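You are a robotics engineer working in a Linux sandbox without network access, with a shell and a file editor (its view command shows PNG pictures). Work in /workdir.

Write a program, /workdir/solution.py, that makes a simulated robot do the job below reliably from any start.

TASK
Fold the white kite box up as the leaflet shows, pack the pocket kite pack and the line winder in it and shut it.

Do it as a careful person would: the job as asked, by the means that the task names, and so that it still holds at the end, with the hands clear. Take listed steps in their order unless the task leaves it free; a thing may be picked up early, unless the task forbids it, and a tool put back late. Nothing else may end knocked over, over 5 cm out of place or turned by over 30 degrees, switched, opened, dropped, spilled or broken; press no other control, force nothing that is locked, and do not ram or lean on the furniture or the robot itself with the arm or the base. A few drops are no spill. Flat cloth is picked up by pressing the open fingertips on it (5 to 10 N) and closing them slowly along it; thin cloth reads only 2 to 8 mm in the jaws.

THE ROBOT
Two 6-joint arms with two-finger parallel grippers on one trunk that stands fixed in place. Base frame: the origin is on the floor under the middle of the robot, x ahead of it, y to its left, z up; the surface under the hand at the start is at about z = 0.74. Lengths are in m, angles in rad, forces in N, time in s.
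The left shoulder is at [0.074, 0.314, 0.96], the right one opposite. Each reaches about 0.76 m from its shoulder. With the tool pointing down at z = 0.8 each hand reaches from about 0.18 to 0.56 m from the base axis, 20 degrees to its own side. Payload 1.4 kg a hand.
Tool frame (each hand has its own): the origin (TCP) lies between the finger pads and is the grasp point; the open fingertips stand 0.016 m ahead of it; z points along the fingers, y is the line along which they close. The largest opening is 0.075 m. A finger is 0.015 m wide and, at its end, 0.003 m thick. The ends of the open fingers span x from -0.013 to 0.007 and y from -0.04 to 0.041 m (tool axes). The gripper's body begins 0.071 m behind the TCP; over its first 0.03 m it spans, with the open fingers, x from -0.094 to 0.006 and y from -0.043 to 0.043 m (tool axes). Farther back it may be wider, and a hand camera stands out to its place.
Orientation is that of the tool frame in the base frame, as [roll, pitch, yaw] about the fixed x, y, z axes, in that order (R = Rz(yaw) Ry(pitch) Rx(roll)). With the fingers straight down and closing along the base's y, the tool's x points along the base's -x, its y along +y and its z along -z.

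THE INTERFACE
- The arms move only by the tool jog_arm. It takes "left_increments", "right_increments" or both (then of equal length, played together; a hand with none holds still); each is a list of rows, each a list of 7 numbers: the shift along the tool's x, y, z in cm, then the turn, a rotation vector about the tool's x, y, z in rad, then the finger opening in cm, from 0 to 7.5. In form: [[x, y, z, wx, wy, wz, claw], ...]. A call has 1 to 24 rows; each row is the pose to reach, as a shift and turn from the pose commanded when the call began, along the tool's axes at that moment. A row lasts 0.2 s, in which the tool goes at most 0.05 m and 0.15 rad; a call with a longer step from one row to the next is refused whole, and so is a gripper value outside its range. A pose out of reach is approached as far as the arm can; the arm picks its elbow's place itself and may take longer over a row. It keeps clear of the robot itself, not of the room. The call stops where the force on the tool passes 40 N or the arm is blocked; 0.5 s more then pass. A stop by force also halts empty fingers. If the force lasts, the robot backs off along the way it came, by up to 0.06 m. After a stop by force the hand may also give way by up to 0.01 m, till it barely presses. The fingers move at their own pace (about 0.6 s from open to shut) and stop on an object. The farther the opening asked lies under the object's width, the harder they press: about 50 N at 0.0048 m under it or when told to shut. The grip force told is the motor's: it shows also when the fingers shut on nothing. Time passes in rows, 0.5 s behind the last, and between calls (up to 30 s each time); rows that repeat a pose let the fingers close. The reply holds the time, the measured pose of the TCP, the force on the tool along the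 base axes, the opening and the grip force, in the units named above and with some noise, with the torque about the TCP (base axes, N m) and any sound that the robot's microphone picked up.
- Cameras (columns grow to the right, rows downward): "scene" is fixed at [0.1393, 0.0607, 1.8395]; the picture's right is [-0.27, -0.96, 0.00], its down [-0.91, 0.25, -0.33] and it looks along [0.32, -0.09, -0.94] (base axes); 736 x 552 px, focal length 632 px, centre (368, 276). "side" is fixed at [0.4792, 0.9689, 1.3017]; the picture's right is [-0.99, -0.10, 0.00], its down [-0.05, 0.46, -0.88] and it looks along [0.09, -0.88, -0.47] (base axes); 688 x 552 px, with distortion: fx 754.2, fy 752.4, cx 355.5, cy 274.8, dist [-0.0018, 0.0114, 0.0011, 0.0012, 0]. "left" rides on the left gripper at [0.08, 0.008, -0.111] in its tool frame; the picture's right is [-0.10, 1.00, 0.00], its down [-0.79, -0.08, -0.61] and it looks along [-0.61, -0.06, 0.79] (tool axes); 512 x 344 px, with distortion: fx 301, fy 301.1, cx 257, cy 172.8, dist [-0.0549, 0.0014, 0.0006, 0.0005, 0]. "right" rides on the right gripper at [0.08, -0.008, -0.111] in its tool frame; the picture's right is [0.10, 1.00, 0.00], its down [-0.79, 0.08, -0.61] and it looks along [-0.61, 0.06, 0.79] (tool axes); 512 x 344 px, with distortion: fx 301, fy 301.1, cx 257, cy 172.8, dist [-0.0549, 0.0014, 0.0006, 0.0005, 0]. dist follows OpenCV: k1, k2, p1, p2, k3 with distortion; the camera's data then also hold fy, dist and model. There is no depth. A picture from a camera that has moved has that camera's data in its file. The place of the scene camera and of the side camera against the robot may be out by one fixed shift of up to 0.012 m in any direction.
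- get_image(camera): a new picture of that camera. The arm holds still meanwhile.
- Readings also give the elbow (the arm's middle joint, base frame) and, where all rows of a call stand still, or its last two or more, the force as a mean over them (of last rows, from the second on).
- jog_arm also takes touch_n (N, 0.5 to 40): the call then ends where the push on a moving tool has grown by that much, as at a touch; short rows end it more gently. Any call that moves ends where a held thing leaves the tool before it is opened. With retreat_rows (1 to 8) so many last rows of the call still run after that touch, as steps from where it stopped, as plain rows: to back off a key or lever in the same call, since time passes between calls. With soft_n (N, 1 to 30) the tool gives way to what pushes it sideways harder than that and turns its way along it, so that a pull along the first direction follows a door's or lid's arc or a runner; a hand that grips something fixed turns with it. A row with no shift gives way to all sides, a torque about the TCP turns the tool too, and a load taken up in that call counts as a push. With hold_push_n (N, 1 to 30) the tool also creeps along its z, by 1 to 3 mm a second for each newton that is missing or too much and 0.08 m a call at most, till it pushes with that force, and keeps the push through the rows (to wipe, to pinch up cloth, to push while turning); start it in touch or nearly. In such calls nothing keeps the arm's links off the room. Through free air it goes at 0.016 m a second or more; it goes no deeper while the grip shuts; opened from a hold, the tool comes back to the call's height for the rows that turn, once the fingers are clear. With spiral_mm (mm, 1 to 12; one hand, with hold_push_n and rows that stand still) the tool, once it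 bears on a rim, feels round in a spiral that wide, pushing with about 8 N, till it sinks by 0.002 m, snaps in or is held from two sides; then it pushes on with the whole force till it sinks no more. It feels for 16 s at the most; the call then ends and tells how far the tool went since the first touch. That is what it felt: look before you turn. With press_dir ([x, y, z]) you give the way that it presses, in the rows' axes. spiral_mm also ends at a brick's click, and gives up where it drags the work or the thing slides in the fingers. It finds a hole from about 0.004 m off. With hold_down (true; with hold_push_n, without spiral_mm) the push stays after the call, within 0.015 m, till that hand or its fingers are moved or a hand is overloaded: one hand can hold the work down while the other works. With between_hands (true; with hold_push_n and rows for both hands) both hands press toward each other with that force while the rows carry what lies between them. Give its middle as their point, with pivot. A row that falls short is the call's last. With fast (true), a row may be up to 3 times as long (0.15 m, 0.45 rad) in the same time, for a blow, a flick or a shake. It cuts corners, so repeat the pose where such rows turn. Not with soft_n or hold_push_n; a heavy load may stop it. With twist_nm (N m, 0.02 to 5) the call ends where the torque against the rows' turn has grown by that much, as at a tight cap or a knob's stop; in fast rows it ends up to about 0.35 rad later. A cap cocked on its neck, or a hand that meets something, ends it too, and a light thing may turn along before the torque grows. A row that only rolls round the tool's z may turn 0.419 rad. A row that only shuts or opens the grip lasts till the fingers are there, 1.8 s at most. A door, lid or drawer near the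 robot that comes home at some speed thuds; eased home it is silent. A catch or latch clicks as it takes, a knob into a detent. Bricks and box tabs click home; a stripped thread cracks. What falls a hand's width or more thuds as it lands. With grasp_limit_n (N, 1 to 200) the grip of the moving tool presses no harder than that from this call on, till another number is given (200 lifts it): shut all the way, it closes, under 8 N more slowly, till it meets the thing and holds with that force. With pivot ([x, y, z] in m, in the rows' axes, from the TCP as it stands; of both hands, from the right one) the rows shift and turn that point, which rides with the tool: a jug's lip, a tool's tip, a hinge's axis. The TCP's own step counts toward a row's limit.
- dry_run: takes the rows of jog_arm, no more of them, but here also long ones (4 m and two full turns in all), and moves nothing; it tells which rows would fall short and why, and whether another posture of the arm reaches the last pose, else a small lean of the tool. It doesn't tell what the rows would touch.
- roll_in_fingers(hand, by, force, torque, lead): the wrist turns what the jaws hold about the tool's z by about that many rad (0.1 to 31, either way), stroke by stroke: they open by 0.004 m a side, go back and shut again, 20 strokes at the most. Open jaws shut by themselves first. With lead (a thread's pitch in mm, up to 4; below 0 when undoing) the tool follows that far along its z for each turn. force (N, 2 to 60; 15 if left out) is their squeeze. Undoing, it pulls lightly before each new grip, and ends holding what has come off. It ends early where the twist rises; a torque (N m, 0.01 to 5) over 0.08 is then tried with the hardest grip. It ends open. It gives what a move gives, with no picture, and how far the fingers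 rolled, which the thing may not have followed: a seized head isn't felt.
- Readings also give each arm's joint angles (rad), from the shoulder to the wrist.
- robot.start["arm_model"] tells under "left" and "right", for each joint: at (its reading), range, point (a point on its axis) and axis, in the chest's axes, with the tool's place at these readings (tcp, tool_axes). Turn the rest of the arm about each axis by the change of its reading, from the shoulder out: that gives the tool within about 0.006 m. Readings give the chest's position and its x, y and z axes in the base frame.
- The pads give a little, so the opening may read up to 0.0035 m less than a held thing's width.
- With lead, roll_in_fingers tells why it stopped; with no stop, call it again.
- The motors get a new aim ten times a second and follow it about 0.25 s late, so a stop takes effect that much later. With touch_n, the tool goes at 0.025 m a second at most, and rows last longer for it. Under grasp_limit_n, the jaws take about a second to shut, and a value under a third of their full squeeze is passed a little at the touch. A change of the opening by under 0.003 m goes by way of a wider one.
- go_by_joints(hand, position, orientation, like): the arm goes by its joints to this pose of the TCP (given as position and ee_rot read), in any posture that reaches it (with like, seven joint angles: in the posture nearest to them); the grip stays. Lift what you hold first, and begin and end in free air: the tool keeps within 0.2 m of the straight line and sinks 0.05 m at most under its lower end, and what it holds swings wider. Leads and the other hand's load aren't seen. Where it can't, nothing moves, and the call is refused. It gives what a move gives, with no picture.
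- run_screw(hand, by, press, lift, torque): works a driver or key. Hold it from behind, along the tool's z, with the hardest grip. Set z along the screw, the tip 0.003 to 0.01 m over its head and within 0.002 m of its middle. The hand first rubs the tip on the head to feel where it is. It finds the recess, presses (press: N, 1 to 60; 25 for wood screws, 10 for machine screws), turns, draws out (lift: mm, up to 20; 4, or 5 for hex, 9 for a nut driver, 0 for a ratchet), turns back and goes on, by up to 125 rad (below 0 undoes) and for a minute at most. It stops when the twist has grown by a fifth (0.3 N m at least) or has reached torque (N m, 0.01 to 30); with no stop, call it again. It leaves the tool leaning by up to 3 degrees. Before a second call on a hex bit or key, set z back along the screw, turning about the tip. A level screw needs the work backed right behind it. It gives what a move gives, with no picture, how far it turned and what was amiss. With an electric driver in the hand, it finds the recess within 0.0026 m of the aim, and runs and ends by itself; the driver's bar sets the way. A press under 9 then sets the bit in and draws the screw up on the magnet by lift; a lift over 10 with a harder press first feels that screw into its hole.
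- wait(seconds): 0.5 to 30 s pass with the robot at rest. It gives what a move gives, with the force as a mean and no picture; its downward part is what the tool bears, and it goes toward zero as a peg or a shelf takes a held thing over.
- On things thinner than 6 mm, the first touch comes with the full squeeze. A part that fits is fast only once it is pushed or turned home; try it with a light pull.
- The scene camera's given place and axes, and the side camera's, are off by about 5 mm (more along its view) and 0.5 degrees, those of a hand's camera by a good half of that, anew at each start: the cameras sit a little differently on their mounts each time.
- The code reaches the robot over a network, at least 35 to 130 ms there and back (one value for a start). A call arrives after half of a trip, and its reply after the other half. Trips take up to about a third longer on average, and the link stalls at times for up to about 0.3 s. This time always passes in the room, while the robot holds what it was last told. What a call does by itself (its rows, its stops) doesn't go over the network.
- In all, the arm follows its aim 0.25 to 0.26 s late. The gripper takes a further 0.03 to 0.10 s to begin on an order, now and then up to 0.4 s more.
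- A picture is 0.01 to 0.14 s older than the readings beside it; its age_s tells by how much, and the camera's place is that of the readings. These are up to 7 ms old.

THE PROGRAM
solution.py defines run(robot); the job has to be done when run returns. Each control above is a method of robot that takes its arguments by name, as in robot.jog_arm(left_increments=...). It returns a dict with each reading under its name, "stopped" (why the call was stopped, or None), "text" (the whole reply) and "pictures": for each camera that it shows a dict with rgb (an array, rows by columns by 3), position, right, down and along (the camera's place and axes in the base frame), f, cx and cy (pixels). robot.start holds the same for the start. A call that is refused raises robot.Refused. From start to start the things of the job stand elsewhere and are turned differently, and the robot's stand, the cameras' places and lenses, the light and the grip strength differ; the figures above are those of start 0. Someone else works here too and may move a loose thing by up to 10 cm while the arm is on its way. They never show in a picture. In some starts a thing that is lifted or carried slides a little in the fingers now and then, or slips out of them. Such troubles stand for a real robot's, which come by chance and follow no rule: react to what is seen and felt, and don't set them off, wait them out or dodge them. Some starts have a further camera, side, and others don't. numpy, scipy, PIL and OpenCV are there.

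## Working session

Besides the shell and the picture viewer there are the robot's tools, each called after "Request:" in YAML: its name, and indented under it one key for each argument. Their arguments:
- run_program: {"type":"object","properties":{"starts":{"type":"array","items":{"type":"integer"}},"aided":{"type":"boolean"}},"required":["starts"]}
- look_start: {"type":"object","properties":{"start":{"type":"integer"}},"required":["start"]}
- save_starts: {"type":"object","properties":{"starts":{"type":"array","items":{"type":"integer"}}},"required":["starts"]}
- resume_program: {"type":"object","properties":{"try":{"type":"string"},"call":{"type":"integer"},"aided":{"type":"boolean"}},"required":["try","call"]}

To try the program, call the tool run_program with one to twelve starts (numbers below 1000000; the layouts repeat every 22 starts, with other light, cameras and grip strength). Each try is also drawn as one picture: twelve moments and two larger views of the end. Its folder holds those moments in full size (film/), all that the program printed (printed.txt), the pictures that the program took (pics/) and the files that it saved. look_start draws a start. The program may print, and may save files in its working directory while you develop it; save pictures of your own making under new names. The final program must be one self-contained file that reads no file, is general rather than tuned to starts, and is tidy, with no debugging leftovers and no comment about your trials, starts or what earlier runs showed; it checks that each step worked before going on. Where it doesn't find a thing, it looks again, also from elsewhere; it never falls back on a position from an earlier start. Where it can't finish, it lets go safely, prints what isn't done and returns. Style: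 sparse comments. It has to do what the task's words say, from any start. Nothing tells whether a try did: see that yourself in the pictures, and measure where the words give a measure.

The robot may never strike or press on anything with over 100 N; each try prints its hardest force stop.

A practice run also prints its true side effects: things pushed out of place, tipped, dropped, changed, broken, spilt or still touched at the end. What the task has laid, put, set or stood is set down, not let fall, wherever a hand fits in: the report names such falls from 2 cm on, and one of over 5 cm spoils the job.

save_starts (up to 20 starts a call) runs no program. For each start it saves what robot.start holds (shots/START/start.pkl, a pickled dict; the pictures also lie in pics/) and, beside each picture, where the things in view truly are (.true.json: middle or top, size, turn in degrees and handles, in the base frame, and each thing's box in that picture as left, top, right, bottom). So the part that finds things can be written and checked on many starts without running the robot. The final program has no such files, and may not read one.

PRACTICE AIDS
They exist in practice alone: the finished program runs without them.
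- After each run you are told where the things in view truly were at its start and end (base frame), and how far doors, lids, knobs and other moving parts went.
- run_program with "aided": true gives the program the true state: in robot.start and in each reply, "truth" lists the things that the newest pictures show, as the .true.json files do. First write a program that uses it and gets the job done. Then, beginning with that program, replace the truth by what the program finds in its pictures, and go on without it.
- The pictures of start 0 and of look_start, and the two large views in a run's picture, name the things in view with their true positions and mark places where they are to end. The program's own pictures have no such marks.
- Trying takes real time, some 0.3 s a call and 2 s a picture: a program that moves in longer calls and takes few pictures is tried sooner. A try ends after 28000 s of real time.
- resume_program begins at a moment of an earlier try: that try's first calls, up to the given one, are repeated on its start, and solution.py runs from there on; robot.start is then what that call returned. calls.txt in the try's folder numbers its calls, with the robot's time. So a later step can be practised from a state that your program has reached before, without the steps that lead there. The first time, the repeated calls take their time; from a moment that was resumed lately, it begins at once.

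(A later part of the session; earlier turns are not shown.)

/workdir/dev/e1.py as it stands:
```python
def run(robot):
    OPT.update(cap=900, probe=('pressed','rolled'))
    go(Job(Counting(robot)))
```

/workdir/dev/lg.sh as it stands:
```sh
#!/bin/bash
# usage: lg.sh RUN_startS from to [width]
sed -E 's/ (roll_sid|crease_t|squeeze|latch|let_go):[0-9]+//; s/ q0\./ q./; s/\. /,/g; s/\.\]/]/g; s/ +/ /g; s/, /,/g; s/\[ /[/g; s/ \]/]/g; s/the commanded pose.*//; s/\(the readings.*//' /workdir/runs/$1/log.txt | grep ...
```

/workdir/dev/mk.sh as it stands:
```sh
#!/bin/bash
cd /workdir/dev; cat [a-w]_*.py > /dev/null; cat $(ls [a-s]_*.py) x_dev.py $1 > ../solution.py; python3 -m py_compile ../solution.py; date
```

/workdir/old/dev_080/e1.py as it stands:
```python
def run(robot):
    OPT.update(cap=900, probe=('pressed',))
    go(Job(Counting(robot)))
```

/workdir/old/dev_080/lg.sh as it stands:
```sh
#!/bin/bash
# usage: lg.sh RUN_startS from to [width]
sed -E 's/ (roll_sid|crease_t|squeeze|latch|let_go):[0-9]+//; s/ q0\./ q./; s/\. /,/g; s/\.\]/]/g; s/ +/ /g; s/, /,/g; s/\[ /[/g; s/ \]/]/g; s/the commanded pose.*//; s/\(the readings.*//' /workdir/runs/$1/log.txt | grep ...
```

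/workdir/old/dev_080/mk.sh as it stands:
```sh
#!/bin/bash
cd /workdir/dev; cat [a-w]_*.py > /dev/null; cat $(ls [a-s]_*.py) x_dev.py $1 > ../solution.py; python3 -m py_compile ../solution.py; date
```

```bash
cd /workdir; dev/lg.sh 080_start40 1 60 200
```

```text
restored 076_start40 6 0.9
308 go [403,-1] -90 e[-4,1]-0 fe+=87 be+=87(+2) fe-=87(+2) be-=87(+2) F88 B82 q.72
325 fold_side [403,-3] -90 e[-5,1]+0 t+=-2 i+=13(-5) F87 B81 q.74
339 [404,-3] -89 front=87 back=81 fe+=90 be+=90 o+=90 t+=46 i+=19 | r w34.3/34 g0.5 [91,-8,64] e[-0.2 -1.9 -0.6] F[-2,-0,-0]
341 [404,-3] -89 t+=65 i+=26 | r w34.5/34 g1.5 [89,-6,52] e[-0.2 0,2.3] F[-1,1,-1]
348 [407,-2] -92 back=88 t+=98 be-=91 | r w34.5/34 g1.4 [86,-6,42] e[-0.4 0.3 2,] F[-1,0,-1]
350 [408,-1] -92 i+=52 | r w27.8/28 g1.3 [79,-1,31] e[-2.9 4.9 7.2] F[-2,2,-4]
forced [410,-3] -90 t+=76 i+=92 15.100000000000001 0
369 fold_side [409,-3] -90 e[-5,1]-1 fe+=87 be+=87(+2) o+=52(-2) t+=57(-3) i+=55(+7) be-=87(+2) F87 B81 q.66
 TRACKFAIL i+
374 [409,-3] -90 back=82 fe+=90 be+=90 o+=90 | r w34.3/34 g0.8 [90,-10,63] e[-0.5 -3.6 -1.8] F[-2,0,-0]
376 [409,-3] -90 be+=88 o+=85 t+=66 i+=59 | r w34.4/34 g1.7 [92,-7,46] e[2.2 -1.3 -3.8] F[-1,0,-1]
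383 [413,-2] -92 back=88 t+=63 i+=71 be-=92 | r w33.9/34 g1.0 [89,-6,43] e[1.9 -0.4 2.9] F[-2,2,-4]
385 [413,-1] -92 o+=88 t+=77 i+=79 | r w27.8/28 g0.8 [80,-4,26] e[-1.5 1.6 2,] F[-0,0,-1]
 NOTE 402 heard: click,click
 402 gap w 9.3 clicks 2 z 19
413 fold_side [419,-2] -91 e[-5,1]-1 o+=90 t+=80(+2) i+=99(-2) be-=87 F87 B87 q.68
== state7 at call 413: fold the right side wall (cpu 5)
430 fold_side [419,2] -92 e[-5,0]-1 i-=13(-2) F87 B87 q.71
444 [419,3] -92 back=86 fe-=90 be-=90 o-=90 t-=46 i-=18 | l w34.3/34 g0.4 [-91,-8,64] e[0.2 -1.9 -0.5] F[2,-0,0]
446 [419,3] -92 t-=73 i-=21 | l w34.5/34 g1.5 [-91,-6,50] e[-1.2 -0.1 -0.1] F[1,0,-1]
448 [419,3] -92 o-=89 t-=98 i-=31 | l w34.1/34 g2.0 [-89,-6,39] e[-2,0.2 -1.1] F[-0,0,-1]
450 [419,3] -92 i-=54 | l w27.7/28 g1.0 [-83,-3,29] e[-1.6 3.3 5.2] F[1,2,-3]
forced [420,3] -92 o-=90 t-=83 i-=81 16.9 2
468 fold_side [420,2] -92 e[-5,1]-1 fe-=87 o-=52 t-=56(-8) i-=45(+16) F87 B87 q.59
 TRACKFAIL i- t-
473 [420,3] -92 fe-=90 o-=90 | l w34.1/34 g1.4 [-90,-11,62] e[0.6 -4.7 -2.3] F[2,0,-0]
475 [420,3] -92 o-=84 t-=76 i-=49 | l w34.0/34 g0.1 [-92,-8,44] e[-2.9 -1.9 -5.5] F[1,0,-1]
477 [420,3] -92 o-=86 t-=80 i-=53 | l w34.2/34 g2.5 [-89,-6,40] e[-1.8 -0.4 -0.4] F[-0,0,-1]
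479 [420,3] -92 o-=88 t-=88 i-=67 | l w28.4/28 g1.0 [-82,-5,25] e[-0.8 0.7 1.4] F[1,1,-2]
 NOTE 496 heard: click,click
 496 gap w 9.3 clicks 2 z 21
506 fold_side [420,3] -92 e[-4,1]-0 t-=80(+2) i-=99(-2) F87 B87 q.61
== state8 at call 506: fold the left side wall (cpu 15)
END [420,3] -92 10.9 -0.5 86.3
DONE [[1.6 2.8 3.3]
 [0.7 1,1.3]]
```

```bash
cd /workdir
cp -r dev old/dev_080; sed -i "s/probe=('pressed',))/probe=('pressed','rolled'))/" dev/e1.py; dev/mk.sh e1.py
```

```text
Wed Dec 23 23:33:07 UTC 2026
```

Request:
run_program:
  starts: [100,101,102,103,104,105,106,107,108,109,110,111]
  aided: true

```text
start 100: the program ran to its end; ended at 310 s after 161 calls; force stops 1, the hardest at 40 N; side effects: none; picture: runs/081_start100/film.png
truly, at the start (base frame, m): white kite box middle [0.419, 0.295, 0.741], turned -152.0 degrees; pocket kite pack middle [0.415, 0.524, 0.749], turned 44.0 degrees; white kite box inside top [0.421, 0.291, 0.743], turned -152.0 degrees; line winder middle [0.345, -0.173, 0.748], turned 155.0 degrees; white kite box right front ear middle [0.278, 0.315, 0.741], turned to -0.0 degrees (shut 90.0, open 0.0); white kite box front wall middle [0.378, 0.37, 0.741], turned to 0.0 degrees (shut 90.0, open 0.0)
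truly, at the end (base frame, m): white kite box middle [0.421, 0.035, 0.742], turned 162.0 degrees; pocket kite pack middle [0.415, 0.524, 0.749], turned 44.0 degrees; white kite box inside top [0.419, 0.031, 0.743], turned 162.0 degrees; line winder middle [0.385, -0.374, 0.748], turned 155.0 degrees; white kite box tuck flap middle [0.343, -0.204, 0.741], turned to 0.0 degrees (shut 90.0, open 0.0); white kite box right front ear middle [0.337, 0.149, 0.752], turned to 0.1 degrees (shut 90.0, open 0.0); white kite box front wall middle [0.446, 0.115, 0.752], turned to 21.3 degrees (shut 90.0, open 0.0); white kite box left lid wing middle [0.467, -0.16, 0.742], turned to 0.2 degrees (shut 90.0, open 0.0); white kite box lid middle [0.368, -0.127, 0.742], turned to 0.1 degrees (shut 90.0, open 0.0); white kite box right outer wall middle [0.304, 0.073, 0.742], turned to 0.1 degrees (shut 90.0, open 0.0); white kite box right lid wing middle [0.269, -0.096, 0.742], turned to 0.1 degrees (shut 90.0, open 0.0); white kite box right wall top middle [0.272, 0.083, 0.742], turned to -0.1 degrees (shut 90.0, open 0.0); white kite box back wall middle [0.394, -0.047, 0.742], turned to -0.3 degrees (shut 90.0, open 0.0); white kite box left back ear middle [0.504, -0.081, 0.742], turned to 0.2 degrees (shut 90.0, open 0.0); white kite box right inner wall middle [0.242, 0.093, 0.742], turned to -0.0 degrees (shut 90.0, open 0.0); white kite box left front ear middle [0.555, 0.079, 0.752], turned to 0.2 degrees (shut 90.0, open 0.0)
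truly, parts that move: white kite box right front ear turns from 90 (shut) to 0 (open) degrees: -0 at the start, -0 to 0.1 on the way, 0.1 at the end; white kite box front wall turns from 90 (shut) to 0 (open) degrees: 0 at the start, 0 to 31 on the way, 21.3 at the end; white kite box left front ear turns from 90 (shut) to 0 (open) degrees: -0 at the start, -0 to 0.2 on the way, 0.2 at the end; white kite box right outer wall turns from 90 (shut) to 0 (open) degrees: -0 at the start, -0 to 0.7 on the way, 0.1 at the end; white kite box right wall top turns from 90 (shut) to 0 (open) degrees: 0 at the start, -0.1 to 0 on the way, -0.1 at the end; white kite box right inner wall turns from 90 (shut) to 0 (open) degrees: 0 at the start, 0 to 0 on the way, -0 at the end; white kite box left outer wall turns from 90 (shut) to 0 (open) degrees: -0 at the start, -0 to 0.3 on the way, 0.3 at the end; white kite box back wall turns from 90 (shut) to 0 (open) degrees: -0 at the start, -0.3 to -0 on the way, -0.3 at the end

start 101: the program ran to its end; ended at 1106 s after 556 calls; force stops 0; side effects: none; picture: runs/081_start101/film.png
truly, at the start (base frame, m): white kite box middle [0.485, 0.025, 0.741], turned 130.0 degrees; pocket kite pack middle [0.427, 0.367, 0.749], turned -148.0 degrees; white kite box inside top [0.482, 0.022, 0.743], turned 130.0 degrees; line winder middle [0.558, -0.254, 0.748], turned 64.0 degrees; white kite box right inner wall middle [0.363, 0.168, 0.741], turned to 0.0 degrees (shut 90.0, open 0.0); white kite box right wall top middle [0.384, 0.143, 0.741], turned to 0.0 degrees (shut 90.0, open 0.0); white kite box right outer wall middle [0.406, 0.118, 0.741], turned to -0.0 degrees (shut 90.0, open 0.0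); white kite box right front ear middle [0.475, 0.167, 0.741], turned to -0.0 degrees (shut 90.0, open 0.0); white kite box right back ear middle [0.346, 0.057, 0.741], turned to 0.0 degrees (shut 90.0, open 0.0); white kite box right lid wing middle [0.288, -0.008, 0.741], turned to 0.0 degrees (shut 90.0, open 0.0); white kite box front wall middle [0.551, 0.08, 0.741], turned to 0.0 degrees (shut 90.0, open 0.0); white kite box back wall middle [0.42, -0.031, 0.741], turned to -0.0 degrees (shut 90.0, open 0.0); white kite box lid middle [0.356, -0.086, 0.741], turned to -0.0 degrees (shut 90.0, open 0.0); white kite box tuck flap middle [0.294, -0.138, 0.741], turned to -0.0 degrees (shut 90.0, open 0.0); white kite box left lid wing middle [0.422, -0.165, 0.741], turned to 0.0 degrees (shut 90.0, open 0.0); white kite box left outer wall middle [0.565, -0.069, 0.741], turned to -0.0 degrees (shut 90.0, open 0.0)
truly, at the end (base frame, m): white kite box middle [0.402, 0.002, 0.741], turned -91.0 degrees; pocket kite pack middle [0.427, 0.002, 0.752], turned 88.0 degrees; white kite box inside top [0.406, 0.002, 0.743], turned -91.0 degrees; line winder middle [0.493, -0.363, 0.748], turned 64.0 degrees; white kite box right lid wing middle [0.462, -0.102, 0.856], turned to 0.1 degrees (shut 90.0, open 0.0); white kite box left lid wing middle [0.465, 0.105, 0.856], turned to -0.6 degrees (shut 90.0, open 0.0); white kite box right wall top middle [0.401, -0.088, 0.801], turned to 80.5 degrees (shut 90.0, open 0.0); white kite box left wall top middle [0.404, 0.092, 0.801], turned to 80.2 degrees (shut 90.0, open 0.0); white kite box right outer wall middle [0.401, -0.091, 0.771], turned to 89.6 degrees (shut 90.0, open 0.0); white kite box right front ear middle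 [0.367, -0.088, 0.771], turned to 89.5 degrees (shut 90.0, open 0.0); white kite box right inner wall middle [0.401, -0.084, 0.773], turned to 98.7 degrees (shut 90.0, open 0.0); white kite box left outer wall middle [0.404, 0.096, 0.771], turned to 89.6 degrees (shut 90.0, open 0.0); white kite box tuck flap middle [0.465, 0.001, 0.936], turned to -0.6 degrees (shut 90.0, open 0.0); white kite box left front ear middle [0.37, 0.093, 0.771], turned to 89.5 degrees (shut 90.0, open 0.0); white kite box right back ear middle [0.434, -0.088, 0.771], turned to 89.5 degrees (shut 90.0, open 0.0); white kite box left inner wall middle [0.403, 0.089, 0.773], turned to 99.0 degrees (shut 90.0, open 0.0)
truly, parts that move: white kite box right inner wall turns from 90 (shut) to 0 (open) degrees: 0 at the start, -0.4 to 110.1 on the way, 98.7 at the end; white kite box right wall top turns from 90 (shut) to 0 (open) degrees: 0 at the start, -2.7 to 98.3 on the way, 80.5 at the end; white kite box right outer wall turns from 90 (shut) to 0 (open) degrees: -0 at the start, -0.3 to 90.4 on the way, 89.6 at the end; white kite box right front ear turns from 90 (shut) to 0 (open) degrees: -0 at the start, -30.3 to 148.9 on the way, 89.5 at the end; white kite box right back ear turns from 90 (shut) to 0 (open) degrees: 0 at the start, -5.6 to 150.6 on the way, 89.5 at the end; white kite box right lid wing turns from 90 (shut) to 0 (open) degrees: 0 at the start, 0 to 0.2 on the way, 0.1 at the end; white kite box front wall turns from 90 (shut) to 0 (open) degrees: 0 at the start, 0 to 149.4 on the way, 85.9 at the end; white kite box back wall turns from 90 (shut) to 0 (open) degrees: -0 at the start, -0 to 138.4 on the way, 86.6 at the end

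start 102: the program ran to its end; ended at 1242 s after 588 calls; force stops 0; side effects: none; picture: runs/081_start102/film.png
truly, at the start (base frame, m): white kite box middle [0.373, -0.082, 0.741], turned -105.0 degrees; pocket kite pack middle [0.343, 0.305, 0.749], turned -106.0 degrees; white kite box inside top [0.377, -0.083, 0.743], turned -105.0 degrees; line winder middle [0.399, -0.467, 0.748], turned 33.0 degrees; white kite box left front ear middle [0.321, 0.051, 0.741], turned to -0.0 degrees (shut 90.0, open 0.0); white kite box front wall middle [0.29, -0.06, 0.741], turned to 0.0 degrees (shut 90.0, open 0.0); white kite box right inner wall middle [0.325, -0.264, 0.741], turned to 0.0 degrees (shut 90.0, open 0.0); white kite box right wall top middle [0.333, -0.233, 0.741], turned to 0.0 degrees (shut 90.0, open 0.0); white kite box right outer wall middle [0.342, -0.201, 0.741], turned to -0.0 degrees (shut 90.0, open 0.0); white kite box left outer wall middle [0.404, 0.037, 0.741], turned to -0.0 degrees (shut 90.0, open 0.0); white kite box right front ear middle [0.262, -0.171, 0.741], turned to -0.0 degrees (shut 90.0, open 0.0); white kite box left wall top middle [0.413, 0.069, 0.741], turned to 0.0 degrees (shut 90.0, open 0.0); white kite box left inner wall middle [0.421, 0.1, 0.741], turned to 0.0 degrees (shut 90.0, open 0.0); white kite box right back ear middle [0.425, -0.215, 0.741], turned to 0.0 degrees (shut 90.0, open 0.0); white kite box left back ear middle [0.484, 0.007, 0.741], turned to 0.0 degrees (shut 90.0, open 0.0); white kite box back wall middle [0.456, -0.104, 0.741], turned to -0.0 degrees (shut 90.0, open 0.0)
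truly, at the end (base frame, m): white kite box middle [0.398, -0.004, 0.741], turned -89.0 degrees; white kite box right wall top middle [0.4, -0.094, 0.801], turned to 80.2 degrees (shut 90.0, open 0.0); white kite box left wall top middle [0.396, 0.087, 0.801], turned to 81.2 degrees (shut 90.0, open 0.0); white kite box right outer wall middle [0.4, -0.097, 0.771], turned to 89.6 degrees (shut 90.0, open 0.0); white kite box right front ear middle [0.365, -0.095, 0.772], turned to 89.5 degrees (shut 90.0, open 0.0); white kite box right inner wall middle [0.4, -0.09, 0.773], turned to 99.0 degrees (shut 90.0, open 0.0); white kite box right lid wing middle [0.4, -0.084, 0.777], turned to 94.6 degrees (shut 90.0, open 0.0); white kite box left outer wall middle [0.396, 0.09, 0.771], turned to 89.6 degrees (shut 90.0, open 0.0); white kite box left front ear middle [0.361, 0.086, 0.772], turned to 89.5 degrees (shut 90.0, open 0.0); white kite box left inner wall middle [0.396, 0.083, 0.773], turned to 98.0 degrees (shut 90.0, open 0.0); white kite box lid middle [0.398, -0.004, 0.798], turned to 91.1 degrees (shut 90.0, open 0.0); white kite box tuck flap middle [0.344, -0.005, 0.77], turned to 88.4 degrees (shut 90.0, open 0.0); white kite box front wall middle [0.338, -0.005, 0.771], turned to 83.6 degrees (shut 90.0, open 0.0); white kite box back wall middle [0.454, -0.002, 0.771], turned to 91.3 degrees (shut 90.0, open 0.0)
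truly, parts that move: white kite box left front ear turns from 90 (shut) to 0 (open) degrees: -0 at the start, -29.6 to 149.1 on the way, 89.5 at the end; white kite box front wall turns from 90 (shut) to 0 (open) degrees: 0 at the start, 0 to 149 on the way, 83.6 at the end; white kite box right inner wall turns from 90 (shut) to 0 (open) degrees: 0 at the start, -0.4 to 110 on the way, 99 at the end; white kite box right wall top turns from 90 (shut) to 0 (open) degrees: 0 at the start, -1.8 to 98.1 on the way, 80.2 at the end; white kite box right outer wall turns from 90 (shut) to 0 (open) degrees: -0 at the start, -0.2 to 90.4 on the way, 89.6 at the end; white kite box left outer wall turns from 90 (shut) to 0 (open) degrees: -0 at the start, -0.2 to 90.5 on the way, 89.6 at the end; white kite box right front ear turns from 90 (shut) to 0 (open) degrees: -0 at the start, -29.6 to 149.3 on the way, 89.5 at the end; white kite box left wall top turns from 90 (shut) to 0 (open) degrees: 0 at the start, -1.8 to 98.4 on the way, 81.2 at the end

start 103: the program ran to its end; ended at 1164 s after 562 calls; force stops 0; side effects: none; picture: runs/081_start103/film.png
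truly, at the start (base frame, m): white kite box middle [0.482, 0.181, 0.741], turned 140.0 degrees; pocket kite pack middle [0.366, 0.438, 0.749], turned 138.0 degrees; white kite box inside top [0.48, 0.178, 0.743], turned 140.0 degrees; line winder middle [0.357, -0.232, 0.748], turned 23.0 degrees; white kite box tuck flap middle [0.322, -0.012, 0.741], turned to -0.0 degrees (shut 90.0, open 0.0); white kite box lid middle [0.373, 0.05, 0.741], turned to -0.0 degrees (shut 90.0, open 0.0); white kite box right lid wing middle [0.293, 0.116, 0.741], turned to 0.0 degrees (shut 90.0, open 0.0); white kite box left lid wing middle [0.453, -0.017, 0.741], turned to 0.0 degrees (shut 90.0, open 0.0); white kite box back wall middle [0.427, 0.115, 0.741], turned to -0.0 degrees (shut 90.0, open 0.0); white kite box right back ear middle [0.34, 0.19, 0.741], turned to 0.0 degrees (shut 90.0, open 0.0); white kite box left back ear middle [0.517, 0.043, 0.741], turned to 0.0 degrees (shut 90.0, open 0.0); white kite box right outer wall middle [0.388, 0.26, 0.741], turned to -0.0 degrees (shut 90.0, open 0.0); white kite box right wall top middle [0.363, 0.281, 0.741], turned to 0.0 degrees (shut 90.0, open 0.0); white kite box right inner wall middle [0.338, 0.302, 0.741], turned to 0.0 degrees (shut 90.0, open 0.0); white kite box left outer wall middle [0.577, 0.103, 0.741], turned to -0.0 degrees (shut 90.0, open 0.0); white kite box left wall top middle [0.602, 0.082, 0.741], turned to 0.0 degrees (shut 90.0, open 0.0)
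truly, at the end (base frame, m): white kite box middle [0.398, -0.002, 0.741], turned -92.0 degrees; white kite box right wall top middle [0.395, -0.092, 0.801], turned to 80.9 degrees (shut 90.0, open 0.0); white kite box left wall top middle [0.401, 0.089, 0.801], turned to 80.7 degrees (shut 90.0, open 0.0); white kite box right outer wall middle [0.395, -0.095, 0.771], turned to 89.6 degrees (shut 90.0, open 0.0); white kite box right inner wall middle [0.395, -0.088, 0.773], turned to 98.3 degrees (shut 90.0, open 0.0); white kite box right lid wing middle [0.395, -0.083, 0.777], turned to 92.6 degrees (shut 90.0, open 0.0); white kite box right front ear middle [0.36, -0.09, 0.772], turned to 89.5 degrees (shut 90.0, open 0.0); white kite box left outer wall middle [0.402, 0.092, 0.771], turned to 89.6 degrees (shut 90.0, open 0.0); white kite box left front ear middle [0.367, 0.09, 0.772], turned to 89.5 degrees (shut 90.0, open 0.0); white kite box left lid wing middle [0.401, 0.081, 0.777], turned to 89.6 degrees (shut 90.0, open 0.0); white kite box left inner wall middle [0.401, 0.085, 0.773], turned to 98.5 degrees (shut 90.0, open 0.0); white kite box lid middle [0.398, -0.002, 0.798], turned to 91.0 degrees (shut 90.0, open 0.0); white kite box tuck flap middle [0.344, 0.0, 0.77], turned to 88.4 degrees (shut 90.0, open 0.0); white kite box back wall middle [0.454, -0.004, 0.771], turned to 91.3 degrees (shut 90.0, open 0.0); white kite box front wall middle [0.338, 0.001, 0.771], turned to 83.5 degrees (shut 90.0, open 0.0)
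truly, parts that move: white kite box tuck flap turns from 90 (shut) to 0 (open) degrees: -0 at the start, -4.8 to 121.7 on the way, 88.4 at the end; white kite box lid turns from 90 (shut) to 0 (open) degrees: -0 at the start, -41.4 to 91.1 on the way, 91 at the end; white kite box right lid wing turns from 90 (shut) to 0 (open) degrees: 0 at the start, 0 to 161.8 on the way, 92.6 at the end; white kite box left lid wing turns from 90 (shut) to 0 (open) degrees: 0 at the start, -0.3 to 156.8 on the way, 89.6 at the end; white kite box back wall turns from 90 (shut) to 0 (open) degrees: -0 at the start, -0.1 to 138.6 on the way, 91.3 at the end; white kite box right back ear turns from 90 (shut) to 0 (open) degrees: 0 at the start, -5.9 to 152.4 on the way, 89.5 at the end; white kite box left back ear turns from 90 (shut) to 0 (open) degrees: 0 at the start, -1.4 to 148.2 on the way, 89.5 at the end; white kite box right outer wall turns from 90 (shut) to 0 (open) degrees: -0 at the start, -0.2 to 90.4 on the way, 89.6 at the end

start 104: the program ran to its end; ended at 1257 s after 594 calls; force stops 0; side effects: none; picture: runs/081_start104/film.png
truly, at the start (base frame, m): white kite box middle [0.547, 0.225, 0.741], turned 39.0 degrees; pocket kite pack middle [0.468, 0.566, 0.749], turned -91.0 degrees; white kite box inside top [0.545, 0.228, 0.743], turned 39.0 degrees; line winder middle [0.476, -0.037, 0.748], turned 26.0 degrees; white kite box left lid wing middle [0.359, 0.294, 0.741], turned to 0.0 degrees (shut 90.0, open 0.0); white kite box left back ear middle [0.404, 0.219, 0.741], turned to 0.0 degrees (shut 90.0, open 0.0); white kite box tuck flap middle [0.39, 0.421, 0.741], turned to -0.0 degrees (shut 90.0, open 0.0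); white kite box lid middle [0.44, 0.358, 0.741], turned to -0.0 degrees (shut 90.0, open 0.0); white kite box back wall middle [0.493, 0.292, 0.741], turned to -0.0 degrees (shut 90.0, open 0.0); white kite box left inner wall middle [0.4, 0.107, 0.741], turned to 0.0 degrees (shut 90.0, open 0.0); white kite box left wall top middle [0.425, 0.128, 0.741], turned to 0.0 degrees (shut 90.0, open 0.0); white kite box left outer wall middle [0.451, 0.148, 0.741], turned to -0.0 degrees (shut 90.0, open 0.0); white kite box right lid wing middle [0.521, 0.424, 0.741], turned to 0.0 degrees (shut 90.0, open 0.0); white kite box left front ear middle [0.51, 0.087, 0.741], turned to -0.0 degrees (shut 90.0, open 0.0); white kite box right back ear middle [0.584, 0.363, 0.741], turned to 0.0 degrees (shut 90.0, open 0.0); white kite box front wall middle [0.601, 0.158, 0.741], turned to 0.0 degrees (shut 90.0, open 0.0)
truly, at the end (base frame, m): white kite box middle [0.4, -0.003, 0.741], turned -91.0 degrees; white kite box right wall top middle [0.399, -0.093, 0.801], turned to 83.2 degrees (shut 90.0, open 0.0); white kite box left wall top middle [0.402, 0.087, 0.801], turned to 81.0 degrees (shut 90.0, open 0.0); white kite box right outer wall middle [0.399, -0.096, 0.771], turned to 89.6 degrees (shut 90.0, open 0.0); white kite box right front ear middle [0.365, -0.093, 0.772], turned to 89.5 degrees (shut 90.0, open 0.0); white kite box right lid wing middle [0.4, -0.084, 0.777], turned to 91.5 degrees (shut 90.0, open 0.0); white kite box right inner wall middle [0.399, -0.089, 0.772], turned to 96.1 degrees (shut 90.0, open 0.0); white kite box left outer wall middle [0.402, 0.091, 0.771], turned to 89.6 degrees (shut 90.0, open 0.0); white kite box left front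 ear middle [0.368, 0.088, 0.772], turned to 89.5 degrees (shut 90.0, open 0.0); white kite box left inner wall middle [0.401, 0.084, 0.773], turned to 98.2 degrees (shut 90.0, open 0.0); white kite box lid middle [0.401, -0.003, 0.798], turned to 91.1 degrees (shut 90.0, open 0.0); white kite box tuck flap middle [0.347, -0.002, 0.77], turned to 88.3 degrees (shut 90.0, open 0.0); white kite box front wall middle [0.342, -0.002, 0.771], turned to 85.2 degrees (shut 90.0, open 0.0); white kite box back wall middle [0.456, -0.004, 0.771], turned to 91.2 degrees (shut 90.0, open 0.0)
truly, parts that move: white kite box left lid wing turns from 90 (shut) to 0 (open) degrees: 0 at the start, -0.6 to 156.6 on the way, 89.6 at the end; white kite box left back ear turns from 90 (shut) to 0 (open) degrees: 0 at the start, -6 to 150.1 on the way, 89.5 at the end; white kite box tuck flap turns from 90 (shut) to 0 (open) degrees: -0 at the start, -5 to 117.7 on the way, 88.3 at the end; white kite box lid turns from 90 (shut) to 0 (open) degrees: -0 at the start, -37.7 to 91.2 on the way, 91.1 at the end; white kite box back wall turns from 90 (shut) to 0 (open) degrees: -0 at the start, -0.2 to 138.7 on the way, 91.2 at the end; white kite box left inner wall turns from 90 (shut) to 0 (open) degrees: 0 at the start, -0.3 to 111.2 on the way, 98.2 at the end; white kite box left wall top turns from 90 (shut) to 0 (open) degrees: 0 at the start, -1.4 to 98.4 on the way, 81 at the end; white kite box left outer wall turns from 90 (shut) to 0 (open) degrees: -0 at the start, -0.2 to 90.4 on the way, 89.6 at the end

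start 105: the program ran to its end; ended at 1247 s after 587 calls; force stops 0; side effects: none; picture: runs/081_start105/film.png
truly, at the start (base frame, m): white kite box middle [0.438, 0.038, 0.741], turned -101.0 degrees; pocket kite pack middle [0.354, 0.299, 0.749], turned -7.0 degrees; white kite box inside top [0.442, 0.037, 0.743], turned -101.0 degrees; line winder middle [0.361, -0.249, 0.748], turned 6.0 degrees; white kite box left front ear middle [0.376, 0.166, 0.741], turned to -0.0 degrees (shut 90.0, open 0.0); white kite box right front ear middle [0.333, -0.059, 0.741], turned to -0.0 degrees (shut 90.0, open 0.0); white kite box right wall top middle [0.408, -0.115, 0.741], turned to 0.0 degrees (shut 90.0, open 0.0); white kite box right inner wall middle [0.402, -0.147, 0.741], turned to 0.0 degrees (shut 90.0, open 0.0); white kite box right outer wall middle [0.415, -0.083, 0.741], turned to -0.0 degrees (shut 90.0, open 0.0); white kite box left outer wall middle [0.461, 0.158, 0.741], turned to -0.0 degrees (shut 90.0, open 0.0); white kite box left wall top middle [0.467, 0.191, 0.741], turned to 0.0 degrees (shut 90.0, open 0.0); white kite box left inner wall middle [0.473, 0.222, 0.741], turned to 0.0 degrees (shut 90.0, open 0.0); white kite box front wall middle [0.354, 0.054, 0.741], turned to 0.0 degrees (shut 90.0, open 0.0); white kite box right back ear middle [0.499, -0.091, 0.741], turned to 0.0 degrees (shut 90.0, open 0.0); white kite box left back ear middle [0.543, 0.134, 0.741], turned to 0.0 degrees (shut 90.0, open 0.0); white kite box back wall middle [0.523, 0.021, 0.741], turned to -0.0 degrees (shut 90.0, open 0.0)
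truly, at the end (base frame, m): white kite box middle [0.404, 0.004, 0.741], turned -88.0 degrees; white kite box right wall top middle [0.408, -0.086, 0.801], turned to 80.6 degrees (shut 90.0, open 0.0); white kite box left wall top middle [0.4, 0.094, 0.801], turned to 80.2 degrees (shut 90.0, open 0.0); white kite box right outer wall middle [0.408, -0.089, 0.771], turned to 89.6 degrees (shut 90.0, open 0.0); white kite box right front ear middle [0.374, -0.088, 0.772], turned to 89.5 degrees (shut 90.0, open 0.0); white kite box right lid wing middle [0.408, -0.078, 0.777], turned to 89.0 degrees (shut 90.0, open 0.0); white kite box right inner wall middle [0.408, -0.082, 0.773], turned to 98.6 degrees (shut 90.0, open 0.0); white kite box left outer wall middle [0.4, 0.097, 0.771], turned to 89.6 degrees (shut 90.0, open 0.0); white kite box left inner wall middle [0.401, 0.09, 0.773], turned to 99.0 degrees (shut 90.0, open 0.0); white kite box left front ear middle [0.367, 0.093, 0.772], turned to 89.5 degrees (shut 90.0, open 0.0); white kite box left lid wing middle [0.401, 0.085, 0.777], turned to 93.5 degrees (shut 90.0, open 0.0); white kite box lid middle [0.404, 0.004, 0.798], turned to 91.1 degrees (shut 90.0, open 0.0); white kite box tuck flap middle [0.35, 0.002, 0.77], turned to 88.4 degrees (shut 90.0, open 0.0); white kite box front wall middle [0.346, 0.001, 0.771], turned to 85.6 degrees (shut 90.0, open 0.0); white kite box back wall middle [0.46, 0.006, 0.771], turned to 91.3 degrees (shut 90.0, open 0.0)
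truly, parts that move: white kite box left front ear turns from 90 (shut) to 0 (open) degrees: -0 at the start, -29.7 to 150 on the way, 89.5 at the end; white kite box right front ear turns from 90 (shut) to 0 (open) degrees: -0 at the start, -29.7 to 149.6 on the way, 89.5 at the end; white kite box right wall top turns from 90 (shut) to 0 (open) degrees: 0 at the start, -1.9 to 97.9 on the way, 80.6 at the end; white kite box right inner wall turns from 90 (shut) to 0 (open) degrees: 0 at the start, -0.3 to 109.8 on the way, 98.6 at the end; white kite box right outer wall turns from 90 (shut) to 0 (open) degrees: -0 at the start, -0.2 to 90.2 on the way, 89.6 at the end; white kite box left outer wall turns from 90 (shut) to 0 (open) degrees: -0 at the start, -0.2 to 90.4 on the way, 89.6 at the end; white kite box left wall top turns from 90 (shut) to 0 (open) degrees: 0 at the start, -1.2 to 97.8 on the way, 80.2 at the end; white kite box left inner wall turns from 90 (shut) to 0 (open) degrees: 0 at the start, -0.5 to 110.4 on the way, 99 at the end

start 106: the program ran to its end; ended at 1209 s after 557 calls; force stops 0; side effects: none; picture: runs/081_start106/film.png
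truly, at the start (base frame, m): white kite box middle [0.372, 0.039, 0.741], turned -79.0 degrees; pocket kite pack middle [0.34, 0.377, 0.749], turned -138.0 degrees; white kite box inside top [0.376, 0.04, 0.743], turned -79.0 degrees; line winder middle [0.373, -0.349, 0.748], turned 50.0 degrees; white kite box left inner wall middle [0.337, 0.224, 0.741], turned to 0.0 degrees (shut 90.0, open 0.0); white kite box left wall top middle [0.343, 0.192, 0.741], turned to 0.0 degrees (shut 90.0, open 0.0); white kite box left outer wall middle [0.349, 0.16, 0.741], turned to -0.0 degrees (shut 90.0, open 0.0); white kite box left back ear middle [0.434, 0.168, 0.741], turned to 0.0 degrees (shut 90.0, open 0.0); white kite box left front ear middle [0.267, 0.136, 0.741], turned to -0.0 degrees (shut 90.0, open 0.0); white kite box left lid wing middle [0.521, 0.173, 0.741], turned to 0.0 degrees (shut 90.0, open 0.0); white kite box back wall middle [0.456, 0.055, 0.741], turned to -0.0 degrees (shut 90.0, open 0.0); white kite box front wall middle [0.288, 0.023, 0.741], turned to 0.0 degrees (shut 90.0, open 0.0); white kite box lid middle [0.539, 0.071, 0.741], turned to -0.0 degrees (shut 90.0, open 0.0); white kite box tuck flap middle [0.619, 0.086, 0.741], turned to -0.0 degrees (shut 90.0, open 0.0); white kite box right back ear middle [0.476, -0.058, 0.741], turned to 0.0 degrees (shut 90.0, open 0.0); white kite box right outer wall middle [0.395, -0.082, 0.741], turned to -0.0 degrees (shut 90.0, open 0.0)
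truly, at the end (base frame, m): white kite box middle [0.407, -0.006, 0.741], turned -89.0 degrees; white kite box right wall top middle [0.409, -0.096, 0.801], turned to 83.0 degrees (shut 90.0, open 0.0); white kite box left wall top middle [0.406, 0.084, 0.801], turned to 81.1 degrees (shut 90.0, open 0.0); white kite box right outer wall middle [0.409, -0.099, 0.771], turned to 89.6 degrees (shut 90.0, open 0.0); white kite box right front ear middle [0.374, -0.097, 0.772], turned to 89.5 degrees (shut 90.0, open 0.0); white kite box right inner wall middle [0.409, -0.092, 0.772], turned to 96.2 degrees (shut 90.0, open 0.0); white kite box right lid wing middle [0.409, -0.087, 0.777], turned to 93.1 degrees (shut 90.0, open 0.0); white kite box left outer wall middle [0.405, 0.088, 0.771], turned to 89.6 degrees (shut 90.0, open 0.0); white kite box left front ear middle [0.371, 0.084, 0.772], turned to 89.5 degrees (shut 90.0, open 0.0); white kite box left inner wall middle [0.406, 0.081, 0.773], turned to 98.1 degrees (shut 90.0, open 0.0); white kite box left lid wing middle [0.406, 0.075, 0.777], turned to 93.0 degrees (shut 90.0, open 0.0); white kite box lid middle [0.407, -0.006, 0.798], turned to 91.0 degrees (shut 90.0, open 0.0); white kite box tuck flap middle [0.353, -0.007, 0.77], turned to 88.4 degrees (shut 90.0, open 0.0); white kite box front wall middle [0.348, -0.007, 0.771], turned to 83.9 degrees (shut 90.0, open 0.0); white kite box back wall middle [0.463, -0.005, 0.771], turned to 91.3 degrees (shut 90.0, open 0.0); leaflet middle [0.762, -0.039, 0.873], turned -98.0 degrees
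truly, parts that move: white kite box left inner wall turns from 90 (shut) to 0 (open) degrees: 0 at the start, -0.1 to 104.8 on the way, 98.1 at the end; white kite box left wall top turns from 90 (shut) to 0 (open) degrees: 0 at the start, -0.1 to 99 on the way, 81.1 at the end; white kite box left outer wall turns from 90 (shut) to 0 (open) degrees: -0 at the start, -0.2 to 90.4 on the way, 89.6 at the end; white kite box left back ear turns from 90 (shut) to 0 (open) degrees: 0 at the start, -1.2 to 150.6 on the way, 89.5 at the end; white kite box left front ear turns from 90 (shut) to 0 (open) degrees: -0 at the start, -30.2 to 149.7 on the way, 89.5 at the end; white kite box left lid wing turns from 90 (shut) to 0 (open) degrees: 0 at the start, -0.1 to 162.3 on the way, 93 at the end; white kite box back wall turns from 90 (shut) to 0 (open) degrees: -0 at the start, -0.1 to 138.7 on the way, 91.3 at the end; white kite box front wall turns from 90 (shut) to 0 (open) degrees: 0 at the start, 0 to 149.2 on the way, 83.9 at the end

start 107: the program ran to its end; ended at 1215 s after 575 calls; force stops 0; side effects: none; picture: runs/081_start107/film.png
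truly, at the start (base frame, m): white kite box middle [0.4, 0.071, 0.741], turned -100.0 degrees; pocket kite pack middle [0.545, 0.327, 0.749], turned -54.0 degrees; white kite box inside top [0.404, 0.07, 0.743], turned -100.0 degrees; line winder middle [0.465, -0.258, 0.748], turned -38.0 degrees; white kite box right inner wall middle [0.367, -0.114, 0.741], turned to 0.0 degrees (shut 90.0, open 0.0); white kite box left inner wall middle [0.433, 0.256, 0.741], turned to 0.0 degrees (shut 90.0, open 0.0); white kite box left front ear middle [0.337, 0.199, 0.741], turned to -0.0 degrees (shut 90.0, open 0.0); white kite box left wall top middle [0.428, 0.224, 0.741], turned to 0.0 degrees (shut 90.0, open 0.0); white kite box right wall top middle [0.373, -0.083, 0.741], turned to 0.0 degrees (shut 90.0, open 0.0); white kite box left outer wall middle [0.422, 0.192, 0.741], turned to -0.0 degrees (shut 90.0, open 0.0); white kite box right outer wall middle [0.379, -0.05, 0.741], turned to -0.0 degrees (shut 90.0, open 0.0)
truly, at the end (base frame, m): white kite box middle [0.404, -0.003, 0.741], turned -90.0 degrees; white kite box right wall top middle [0.404, -0.093, 0.801], turned to 80.9 degrees (shut 90.0, open 0.0); white kite box left wall top middle [0.405, 0.087, 0.801], turned to 84.5 degrees (shut 90.0, open 0.0); white kite box right outer wall middle [0.404, -0.096, 0.771], turned to 89.6 degrees (shut 90.0, open 0.0); white kite box right front ear middle [0.369, -0.093, 0.772], turned to 89.5 degrees (shut 90.0, open 0.0); white kite box right inner wall middle [0.404, -0.089, 0.773], turned to 98.3 degrees (shut 90.0, open 0.0); white kite box left outer wall middle [0.405, 0.091, 0.771], turned to 89.6 degrees (shut 90.0, open 0.0); white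 kite box left front ear middle [0.37, 0.088, 0.772], turned to 89.5 degrees (shut 90.0, open 0.0); white kite box left lid wing middle [0.405, 0.079, 0.777], turned to 91.0 degrees (shut 90.0, open 0.0); white kite box left inner wall middle [0.405, 0.084, 0.772], turned to 94.8 degrees (shut 90.0, open 0.0); white kite box lid middle [0.405, -0.003, 0.798], turned to 91.1 degrees (shut 90.0, open 0.0); white kite box tuck flap middle [0.35, -0.002, 0.77], turned to 88.4 degrees (shut 90.0, open 0.0); white kite box front wall middle [0.345, -0.002, 0.771], turned to 84.1 degrees (shut 90.0, open 0.0); white kite box back wall middle [0.46, -0.003, 0.771], turned to 91.3 degrees (shut 90.0, open 0.0)
truly, parts that move: white kite box right inner wall turns from 90 (shut) to 0 (open) degrees: 0 at the start, 0 to 109.6 on the way, 98.3 at the end; white kite box left inner wall turns from 90 (shut) to 0 (open) degrees: 0 at the start, -0.3 to 103.6 on the way, 94.8 at the end; white kite box left front ear turns from 90 (shut) to 0 (open) degrees: -0 at the start, -28.1 to 149.5 on the way, 89.5 at the end; white kite box left wall top turns from 90 (shut) to 0 (open) degrees: 0 at the start, -1.7 to 98 on the way, 84.5 at the end; white kite box right wall top turns from 90 (shut) to 0 (open) degrees: 0 at the start, -1.7 to 97.6 on the way, 80.9 at the end; white kite box left outer wall turns from 90 (shut) to 0 (open) degrees: -0 at the start, -0.2 to 90.5 on the way, 89.6 at the end; white kite box right outer wall turns from 90 (shut) to 0 (open) degrees: -0 at the start, -0.2 to 90.4 on the way, 89.6 at the end; white kite box left back ear turns from 90 (shut) to 0 (open) degrees: 0 at the start, -1.3 to 149.7 on the way, 89.6 at the end

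start 108: the program ran to its end; ended at 1607 s after 903 calls; force stops 0; side effects: gift box left back ear is still touched; gift box right inner is still touched; gift box lid is still touched; picture: runs/081_start108/film.png
truly, at the start (base frame, m): white kite box middle [0.532, 0.029, 0.741], turned 152.0 degrees; pocket kite pack middle [0.459, 0.449, 0.749], turned -67.0 degrees; white kite box inside top [0.53, 0.025, 0.743], turned 152.0 degrees; line winder middle [0.393, -0.35, 0.748], turned -110.0 degrees; white kite box right inner wall middle [0.365, 0.116, 0.741], turned to 0.0 degrees (shut 90.0, open 0.0); white kite box right wall top middle [0.394, 0.101, 0.741], turned to 0.0 degrees (shut 90.0, open 0.0); white kite box right front ear middle [0.469, 0.157, 0.741], turned to -0.0 degrees (shut 90.0, open 0.0); white kite box right outer wall middle [0.423, 0.086, 0.741], turned to -0.0 degrees (shut 90.0, open 0.0); white kite box right lid wing middle [0.36, -0.075, 0.741], turned to 0.0 degrees (shut 90.0, open 0.0); white kite box right back ear middle [0.391, 0.007, 0.741], turned to 0.0 degrees (shut 90.0, open 0.0); white kite box front wall middle [0.571, 0.105, 0.741], turned to 0.0 degrees (shut 90.0, open 0.0); white kite box lid middle [0.452, -0.122, 0.741], turned to -0.0 degrees (shut 90.0, open 0.0); white kite box tuck flap middle [0.415, -0.193, 0.741], turned to -0.0 degrees (shut 90.0, open 0.0); white kite box back wall middle [0.492, -0.047, 0.741], turned to -0.0 degrees (shut 90.0, open 0.0); white kite box left lid wing middle [0.544, -0.171, 0.741], turned to 0.0 degrees (shut 90.0, open 0.0); white kite box left front ear middle [0.673, 0.051, 0.741], turned to -0.0 degrees (shut 90.0, open 0.0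)
truly, at the end (base frame, m): white kite box middle [0.407, -0.001, 0.742], turned -90.0 degrees; pocket kite pack middle [0.459, 0.449, 0.749], turned -67.0 degrees; white kite box inside top [0.411, -0.001, 0.743], turned -90.0 degrees; line winder middle [0.393, -0.35, 0.748], turned -110.0 degrees; white kite box right inner wall middle [0.406, -0.085, 0.776], turned to 120.4 degrees (shut 90.0, open 0.0); white kite box right outer wall middle [0.406, -0.094, 0.771], turned to 90.2 degrees (shut 90.0, open 0.0); white kite box right front ear middle [0.373, -0.091, 0.771], turned to 89.7 degrees (shut 90.0, open 0.0); white kite box left back ear middle [0.44, 0.089, 0.771], turned to 89.6 degrees (shut 90.0, open 0.0); white kite box right wall top middle [0.406, -0.091, 0.803], turned to 52.0 degrees (shut 90.0, open 0.0); white kite box right back ear middle [0.439, -0.091, 0.771], turned to 89.7 degrees (shut 90.0, open 0.0); white kite box left front ear middle [0.374, 0.092, 0.771], turned to 84.4 degrees (shut 90.0, open 0.0); white kite box left outer wall middle [0.408, 0.122, 0.742], turned to 0.5 degrees (shut 90.0, open 0.0); white kite box left wall top middle [0.408, 0.155, 0.742], turned to 0.1 degrees (shut 90.0, open 0.0); white kite box left lid wing middle [0.469, 0.102, 0.856], turned to -1.4 degrees (shut 90.0, open 0.0); white kite box front wall middle [0.348, 0.0, 0.771], turned to 86.0 degrees (shut 90.0, open 0.0); white kite box back wall middle [0.465, -0.001, 0.771], turned to 88.0 degrees (shut 90.0, open 0.0)
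truly, parts that move: white kite box right inner wall turns from 90 (shut) to 0 (open) degrees: 0 at the start, 0 to 140.1 on the way, 120.4 at the end; white kite box right wall top turns from 90 (shut) to 0 (open) degrees: 0 at the start, 0 to 60.2 on the way, 52 at the end; white kite box right front ear turns from 90 (shut) to 0 (open) degrees: -0 at the start, -27.8 to 148.5 on the way, 89.7 at the end; white kite box right outer wall turns from 90 (shut) to 0 (open) degrees: -0 at the start, -0.2 to 90.5 on the way, 90.2 at the end; white kite box right lid wing turns from 90 (shut) to 0 (open) degrees: 0 at the start, 0 to 0.2 on the way, 0.1 at the end; white kite box right back ear turns from 90 (shut) to 0 (open) degrees: 0 at the start, -5.9 to 146.9 on the way, 89.7 at the end; white kite box front wall turns from 90 (shut) to 0 (open) degrees: 0 at the start, 0 to 148.6 on the way, 86 at the end; white kite box lid turns from 90 (shut) to 0 (open) degrees: -0 at the start, -1.4 to 15.3 on the way, 1.2 at the end

start 109: the program ran to its end; ended at 1297 s after 604 calls; force stops 0; side effects: none; picture: runs/081_start109/film.png
truly, at the start (base frame, m): white kite box middle [0.518, 0.019, 0.741], turned 36.0 degrees; pocket kite pack middle [0.522, 0.489, 0.749], turned 27.0 degrees; white kite box inside top [0.516, 0.023, 0.743], turned 36.0 degrees; line winder middle [0.644, -0.304, 0.748], turned 152.0 degrees; white kite box tuck flap middle [0.37, 0.222, 0.741], turned to -0.0 degrees (shut 90.0, open 0.0); white kite box lid middle [0.418, 0.157, 0.741], turned to -0.0 degrees (shut 90.0, open 0.0); white kite box left lid wing middle [0.334, 0.097, 0.741], turned to 0.0 degrees (shut 90.0, open 0.0); white kite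 box right lid wing middle [0.501, 0.219, 0.741], turned to 0.0 degrees (shut 90.0, open 0.0); white kite box back wall middle [0.468, 0.089, 0.741], turned to -0.0 degrees (shut 90.0, open 0.0); white kite box left back ear middle [0.376, 0.02, 0.741], turned to 0.0 degrees (shut 90.0, open 0.0); white kite box right back ear middle [0.561, 0.156, 0.741], turned to 0.0 degrees (shut 90.0, open 0.0); white kite box left outer wall middle [0.419, -0.053, 0.741], turned to -0.0 degrees (shut 90.0, open 0.0); white kite box left wall top middle [0.393, -0.072, 0.741], turned to 0.0 degrees (shut 90.0, open 0.0); white kite box left inner wall middle [0.366, -0.091, 0.741], turned to 0.0 degrees (shut 90.0, open 0.0); white kite box right outer wall middle [0.618, 0.092, 0.741], turned to -0.0 degrees (shut 90.0, open 0.0); white kite box right wall top middle [0.644, 0.111, 0.741], turned to 0.0 degrees (shut 90.0, open 0.0)
truly, at the end (base frame, m): white kite box middle [0.403, -0.006, 0.741], turned -91.0 degrees; white kite box right wall top middle [0.401, -0.096, 0.801], turned to 80.7 degrees (shut 90.0, open 0.0); white kite box left wall top middle [0.404, 0.084, 0.801], turned to 80.3 degrees (shut 90.0, open 0.0); white kite box right outer wall middle [0.401, -0.099, 0.771], turned to 89.6 degrees (shut 90.0, open 0.0); white kite box right front ear middle [0.366, -0.095, 0.772], turned to 89.5 degrees (shut 90.0, open 0.0); white kite box right inner wall middle [0.401, -0.092, 0.773], turned to 98.5 degrees (shut 90.0, open 0.0); white kite box right lid wing middle [0.402, -0.086, 0.777], turned to 94.3 degrees (shut 90.0, open 0.0); white kite box left outer wall middle [0.404, 0.088, 0.771], turned to 89.6 degrees (shut 90.0, open 0.0); white kite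 box left front ear middle [0.369, 0.085, 0.772], turned to 89.5 degrees (shut 90.0, open 0.0); white kite box left inner wall middle [0.404, 0.081, 0.773], turned to 98.9 degrees (shut 90.0, open 0.0); white kite box lid middle [0.403, -0.006, 0.798], turned to 91.1 degrees (shut 90.0, open 0.0); white kite box tuck flap middle [0.349, -0.005, 0.77], turned to 88.4 degrees (shut 90.0, open 0.0); white kite box front wall middle [0.343, -0.005, 0.771], turned to 83.5 degrees (shut 90.0, open 0.0); white kite box back wall middle [0.458, -0.007, 0.771], turned to 91.3 degrees (shut 90.0, open 0.0)
truly, parts that move: white kite box tuck flap turns from 90 (shut) to 0 (open) degrees: -0 at the start, -5.3 to 119.9 on the way, 88.4 at the end; white kite box lid turns from 90 (shut) to 0 (open) degrees: -0 at the start, -38.8 to 91.1 on the way, 91.1 at the end; white kite box left lid wing turns from 90 (shut) to 0 (open) degrees: 0 at the start, -0.5 to 159.5 on the way, 91.3 at the end; white kite box right lid wing turns from 90 (shut) to 0 (open) degrees: 0 at the start, 0 to 164.6 on the way, 94.3 at the end; white kite box back wall turns from 90 (shut) to 0 (open) degrees: -0 at the start, -0.1 to 138.7 on the way, 91.3 at the end; white kite box left back ear turns from 90 (shut) to 0 (open) degrees: 0 at the start, -6.1 to 147.2 on the way, 89.5 at the end; white kite box right back ear turns from 90 (shut) to 0 (open) degrees: 0 at the start, -6.1 to 148.5 on the way, 89.5 at the end; white kite box left outer wall turns from 90 (shut) to 0 (open) degrees: -0 at the start, -0.2 to 90.4 on the way, 89.6 at the end

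start 110: the program ran to its end; ended at 1204 s after 557 calls; force stops 0; side effects: none; picture: runs/081_start110/film.png
truly, at the start (base frame, m): white kite box middle [0.506, 0.1, 0.741], turned 160.0 degrees; pocket kite pack middle [0.525, 0.366, 0.749], turned 16.0 degrees; white kite box inside top [0.505, 0.096, 0.743], turned 160.0 degrees; line winder middle [0.544, -0.248, 0.748], turned 11.0 degrees; white kite box right inner wall middle [0.33, 0.165, 0.741], turned to 0.0 degrees (shut 90.0, open 0.0); white kite box right wall top middle [0.36, 0.154, 0.741], turned to -0.0 degrees (shut 90.0, open 0.0); white kite box right outer wall middle [0.391, 0.142, 0.741], turned to -0.0 degrees (shut 90.0, open 0.0); white kite box right back ear middle [0.369, 0.06, 0.741], turned to 0.0 degrees (shut 90.0, open 0.0); white kite box right front ear middle [0.428, 0.219, 0.741], turned to -0.0 degrees (shut 90.0, open 0.0); white kite box right lid wing middle [0.35, -0.025, 0.741], turned to 0.0 degrees (shut 90.0, open 0.0); white kite box back wall middle [0.477, 0.019, 0.741], turned to -0.0 degrees (shut 90.0, open 0.0); white kite box front wall middle [0.536, 0.18, 0.741], turned to 0.0 degrees (shut 90.0, open 0.0); white kite box lid middle [0.448, -0.06, 0.741], turned to -0.0 degrees (shut 90.0, open 0.0); white kite box tuck flap middle [0.42, -0.136, 0.741], turned to -0.0 degrees (shut 90.0, open 0.0); white kite box left back ear middle [0.585, -0.019, 0.741], turned to 0.0 degrees (shut 90.0, open 0.0); white kite box left outer wall middle [0.622, 0.057, 0.741], turned to -0.0 degrees (shut 90.0, open 0.0)
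truly, at the end (base frame, m): white kite box middle [0.409, -0.002, 0.741], turned -90.0 degrees; white kite box right wall top middle [0.409, -0.092, 0.801], turned to 81.4 degrees (shut 90.0, open 0.0); white kite box left wall top middle [0.409, 0.088, 0.801], turned to 80.6 degrees (shut 90.0, open 0.0); white kite box right outer wall middle [0.409, -0.096, 0.771], turned to 89.6 degrees (shut 90.0, open 0.0); white kite box right front ear middle [0.375, -0.092, 0.772], turned to 89.5 degrees (shut 90.0, open 0.0); white kite box right inner wall middle [0.409, -0.089, 0.773], turned to 97.8 degrees (shut 90.0, open 0.0); white kite box right lid wing middle [0.409, -0.083, 0.777], turned to 93.4 degrees (shut 90.0, open 0.0); white kite box left outer wall middle [0.409, 0.091, 0.771], turned to 89.6 degrees (shut 90.0, open 0.0); white kite box left front ear middle [0.375, 0.088, 0.772], turned to 89.5 degrees (shut 90.0, open 0.0); white kite box left inner wall middle [0.409, 0.084, 0.773], turned to 98.6 degrees (shut 90.0, open 0.0); white kite box left lid wing middle [0.41, 0.079, 0.777], turned to 91.8 degrees (shut 90.0, open 0.0); white kite box lid middle [0.409, -0.002, 0.798], turned to 91.1 degrees (shut 90.0, open 0.0); white kite box tuck flap middle [0.355, -0.002, 0.77], turned to 88.4 degrees (shut 90.0, open 0.0); white kite box front wall middle [0.35, -0.002, 0.771], turned to 85.6 degrees (shut 90.0, open 0.0); white kite box back wall middle [0.465, -0.002, 0.771], turned to 91.3 degrees (shut 90.0, open 0.0)
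truly, parts that move: white kite box right inner wall turns from 90 (shut) to 0 (open) degrees: 0 at the start, -0.1 to 102.1 on the way, 97.8 at the end; white kite box right wall top turns from 90 (shut) to 0 (open) degrees: -0 at the start, -1.3 to 98.3 on the way, 81.4 at the end; white kite box right outer wall turns from 90 (shut) to 0 (open) degrees: -0 at the start, -0.2 to 90.2 on the way, 89.6 at the end; white kite box right back ear turns from 90 (shut) to 0 (open) degrees: 0 at the start, -5.5 to 149.5 on the way, 89.5 at the end; white kite box right front ear turns from 90 (shut) to 0 (open) degrees: -0 at the start, -29.6 to 149.2 on the way, 89.5 at the end; white kite box right lid wing turns from 90 (shut) to 0 (open) degrees: 0 at the start, 0 to 162.9 on the way, 93.4 at the end; white kite box back wall turns from 90 (shut) to 0 (open) degrees: -0 at the start, -0.2 to 138.4 on the way, 91.3 at the end; white kite box front wall turns from 90 (shut) to 0 (open) degrees: 0 at the start, 0 to 149.2 on the way, 85.6 at the end

start 111: the program ran to its end; ended at 311 s after 175 calls; force stops 1, the hardest at 40 N; side effects: none; picture: runs/081_start111/film.png
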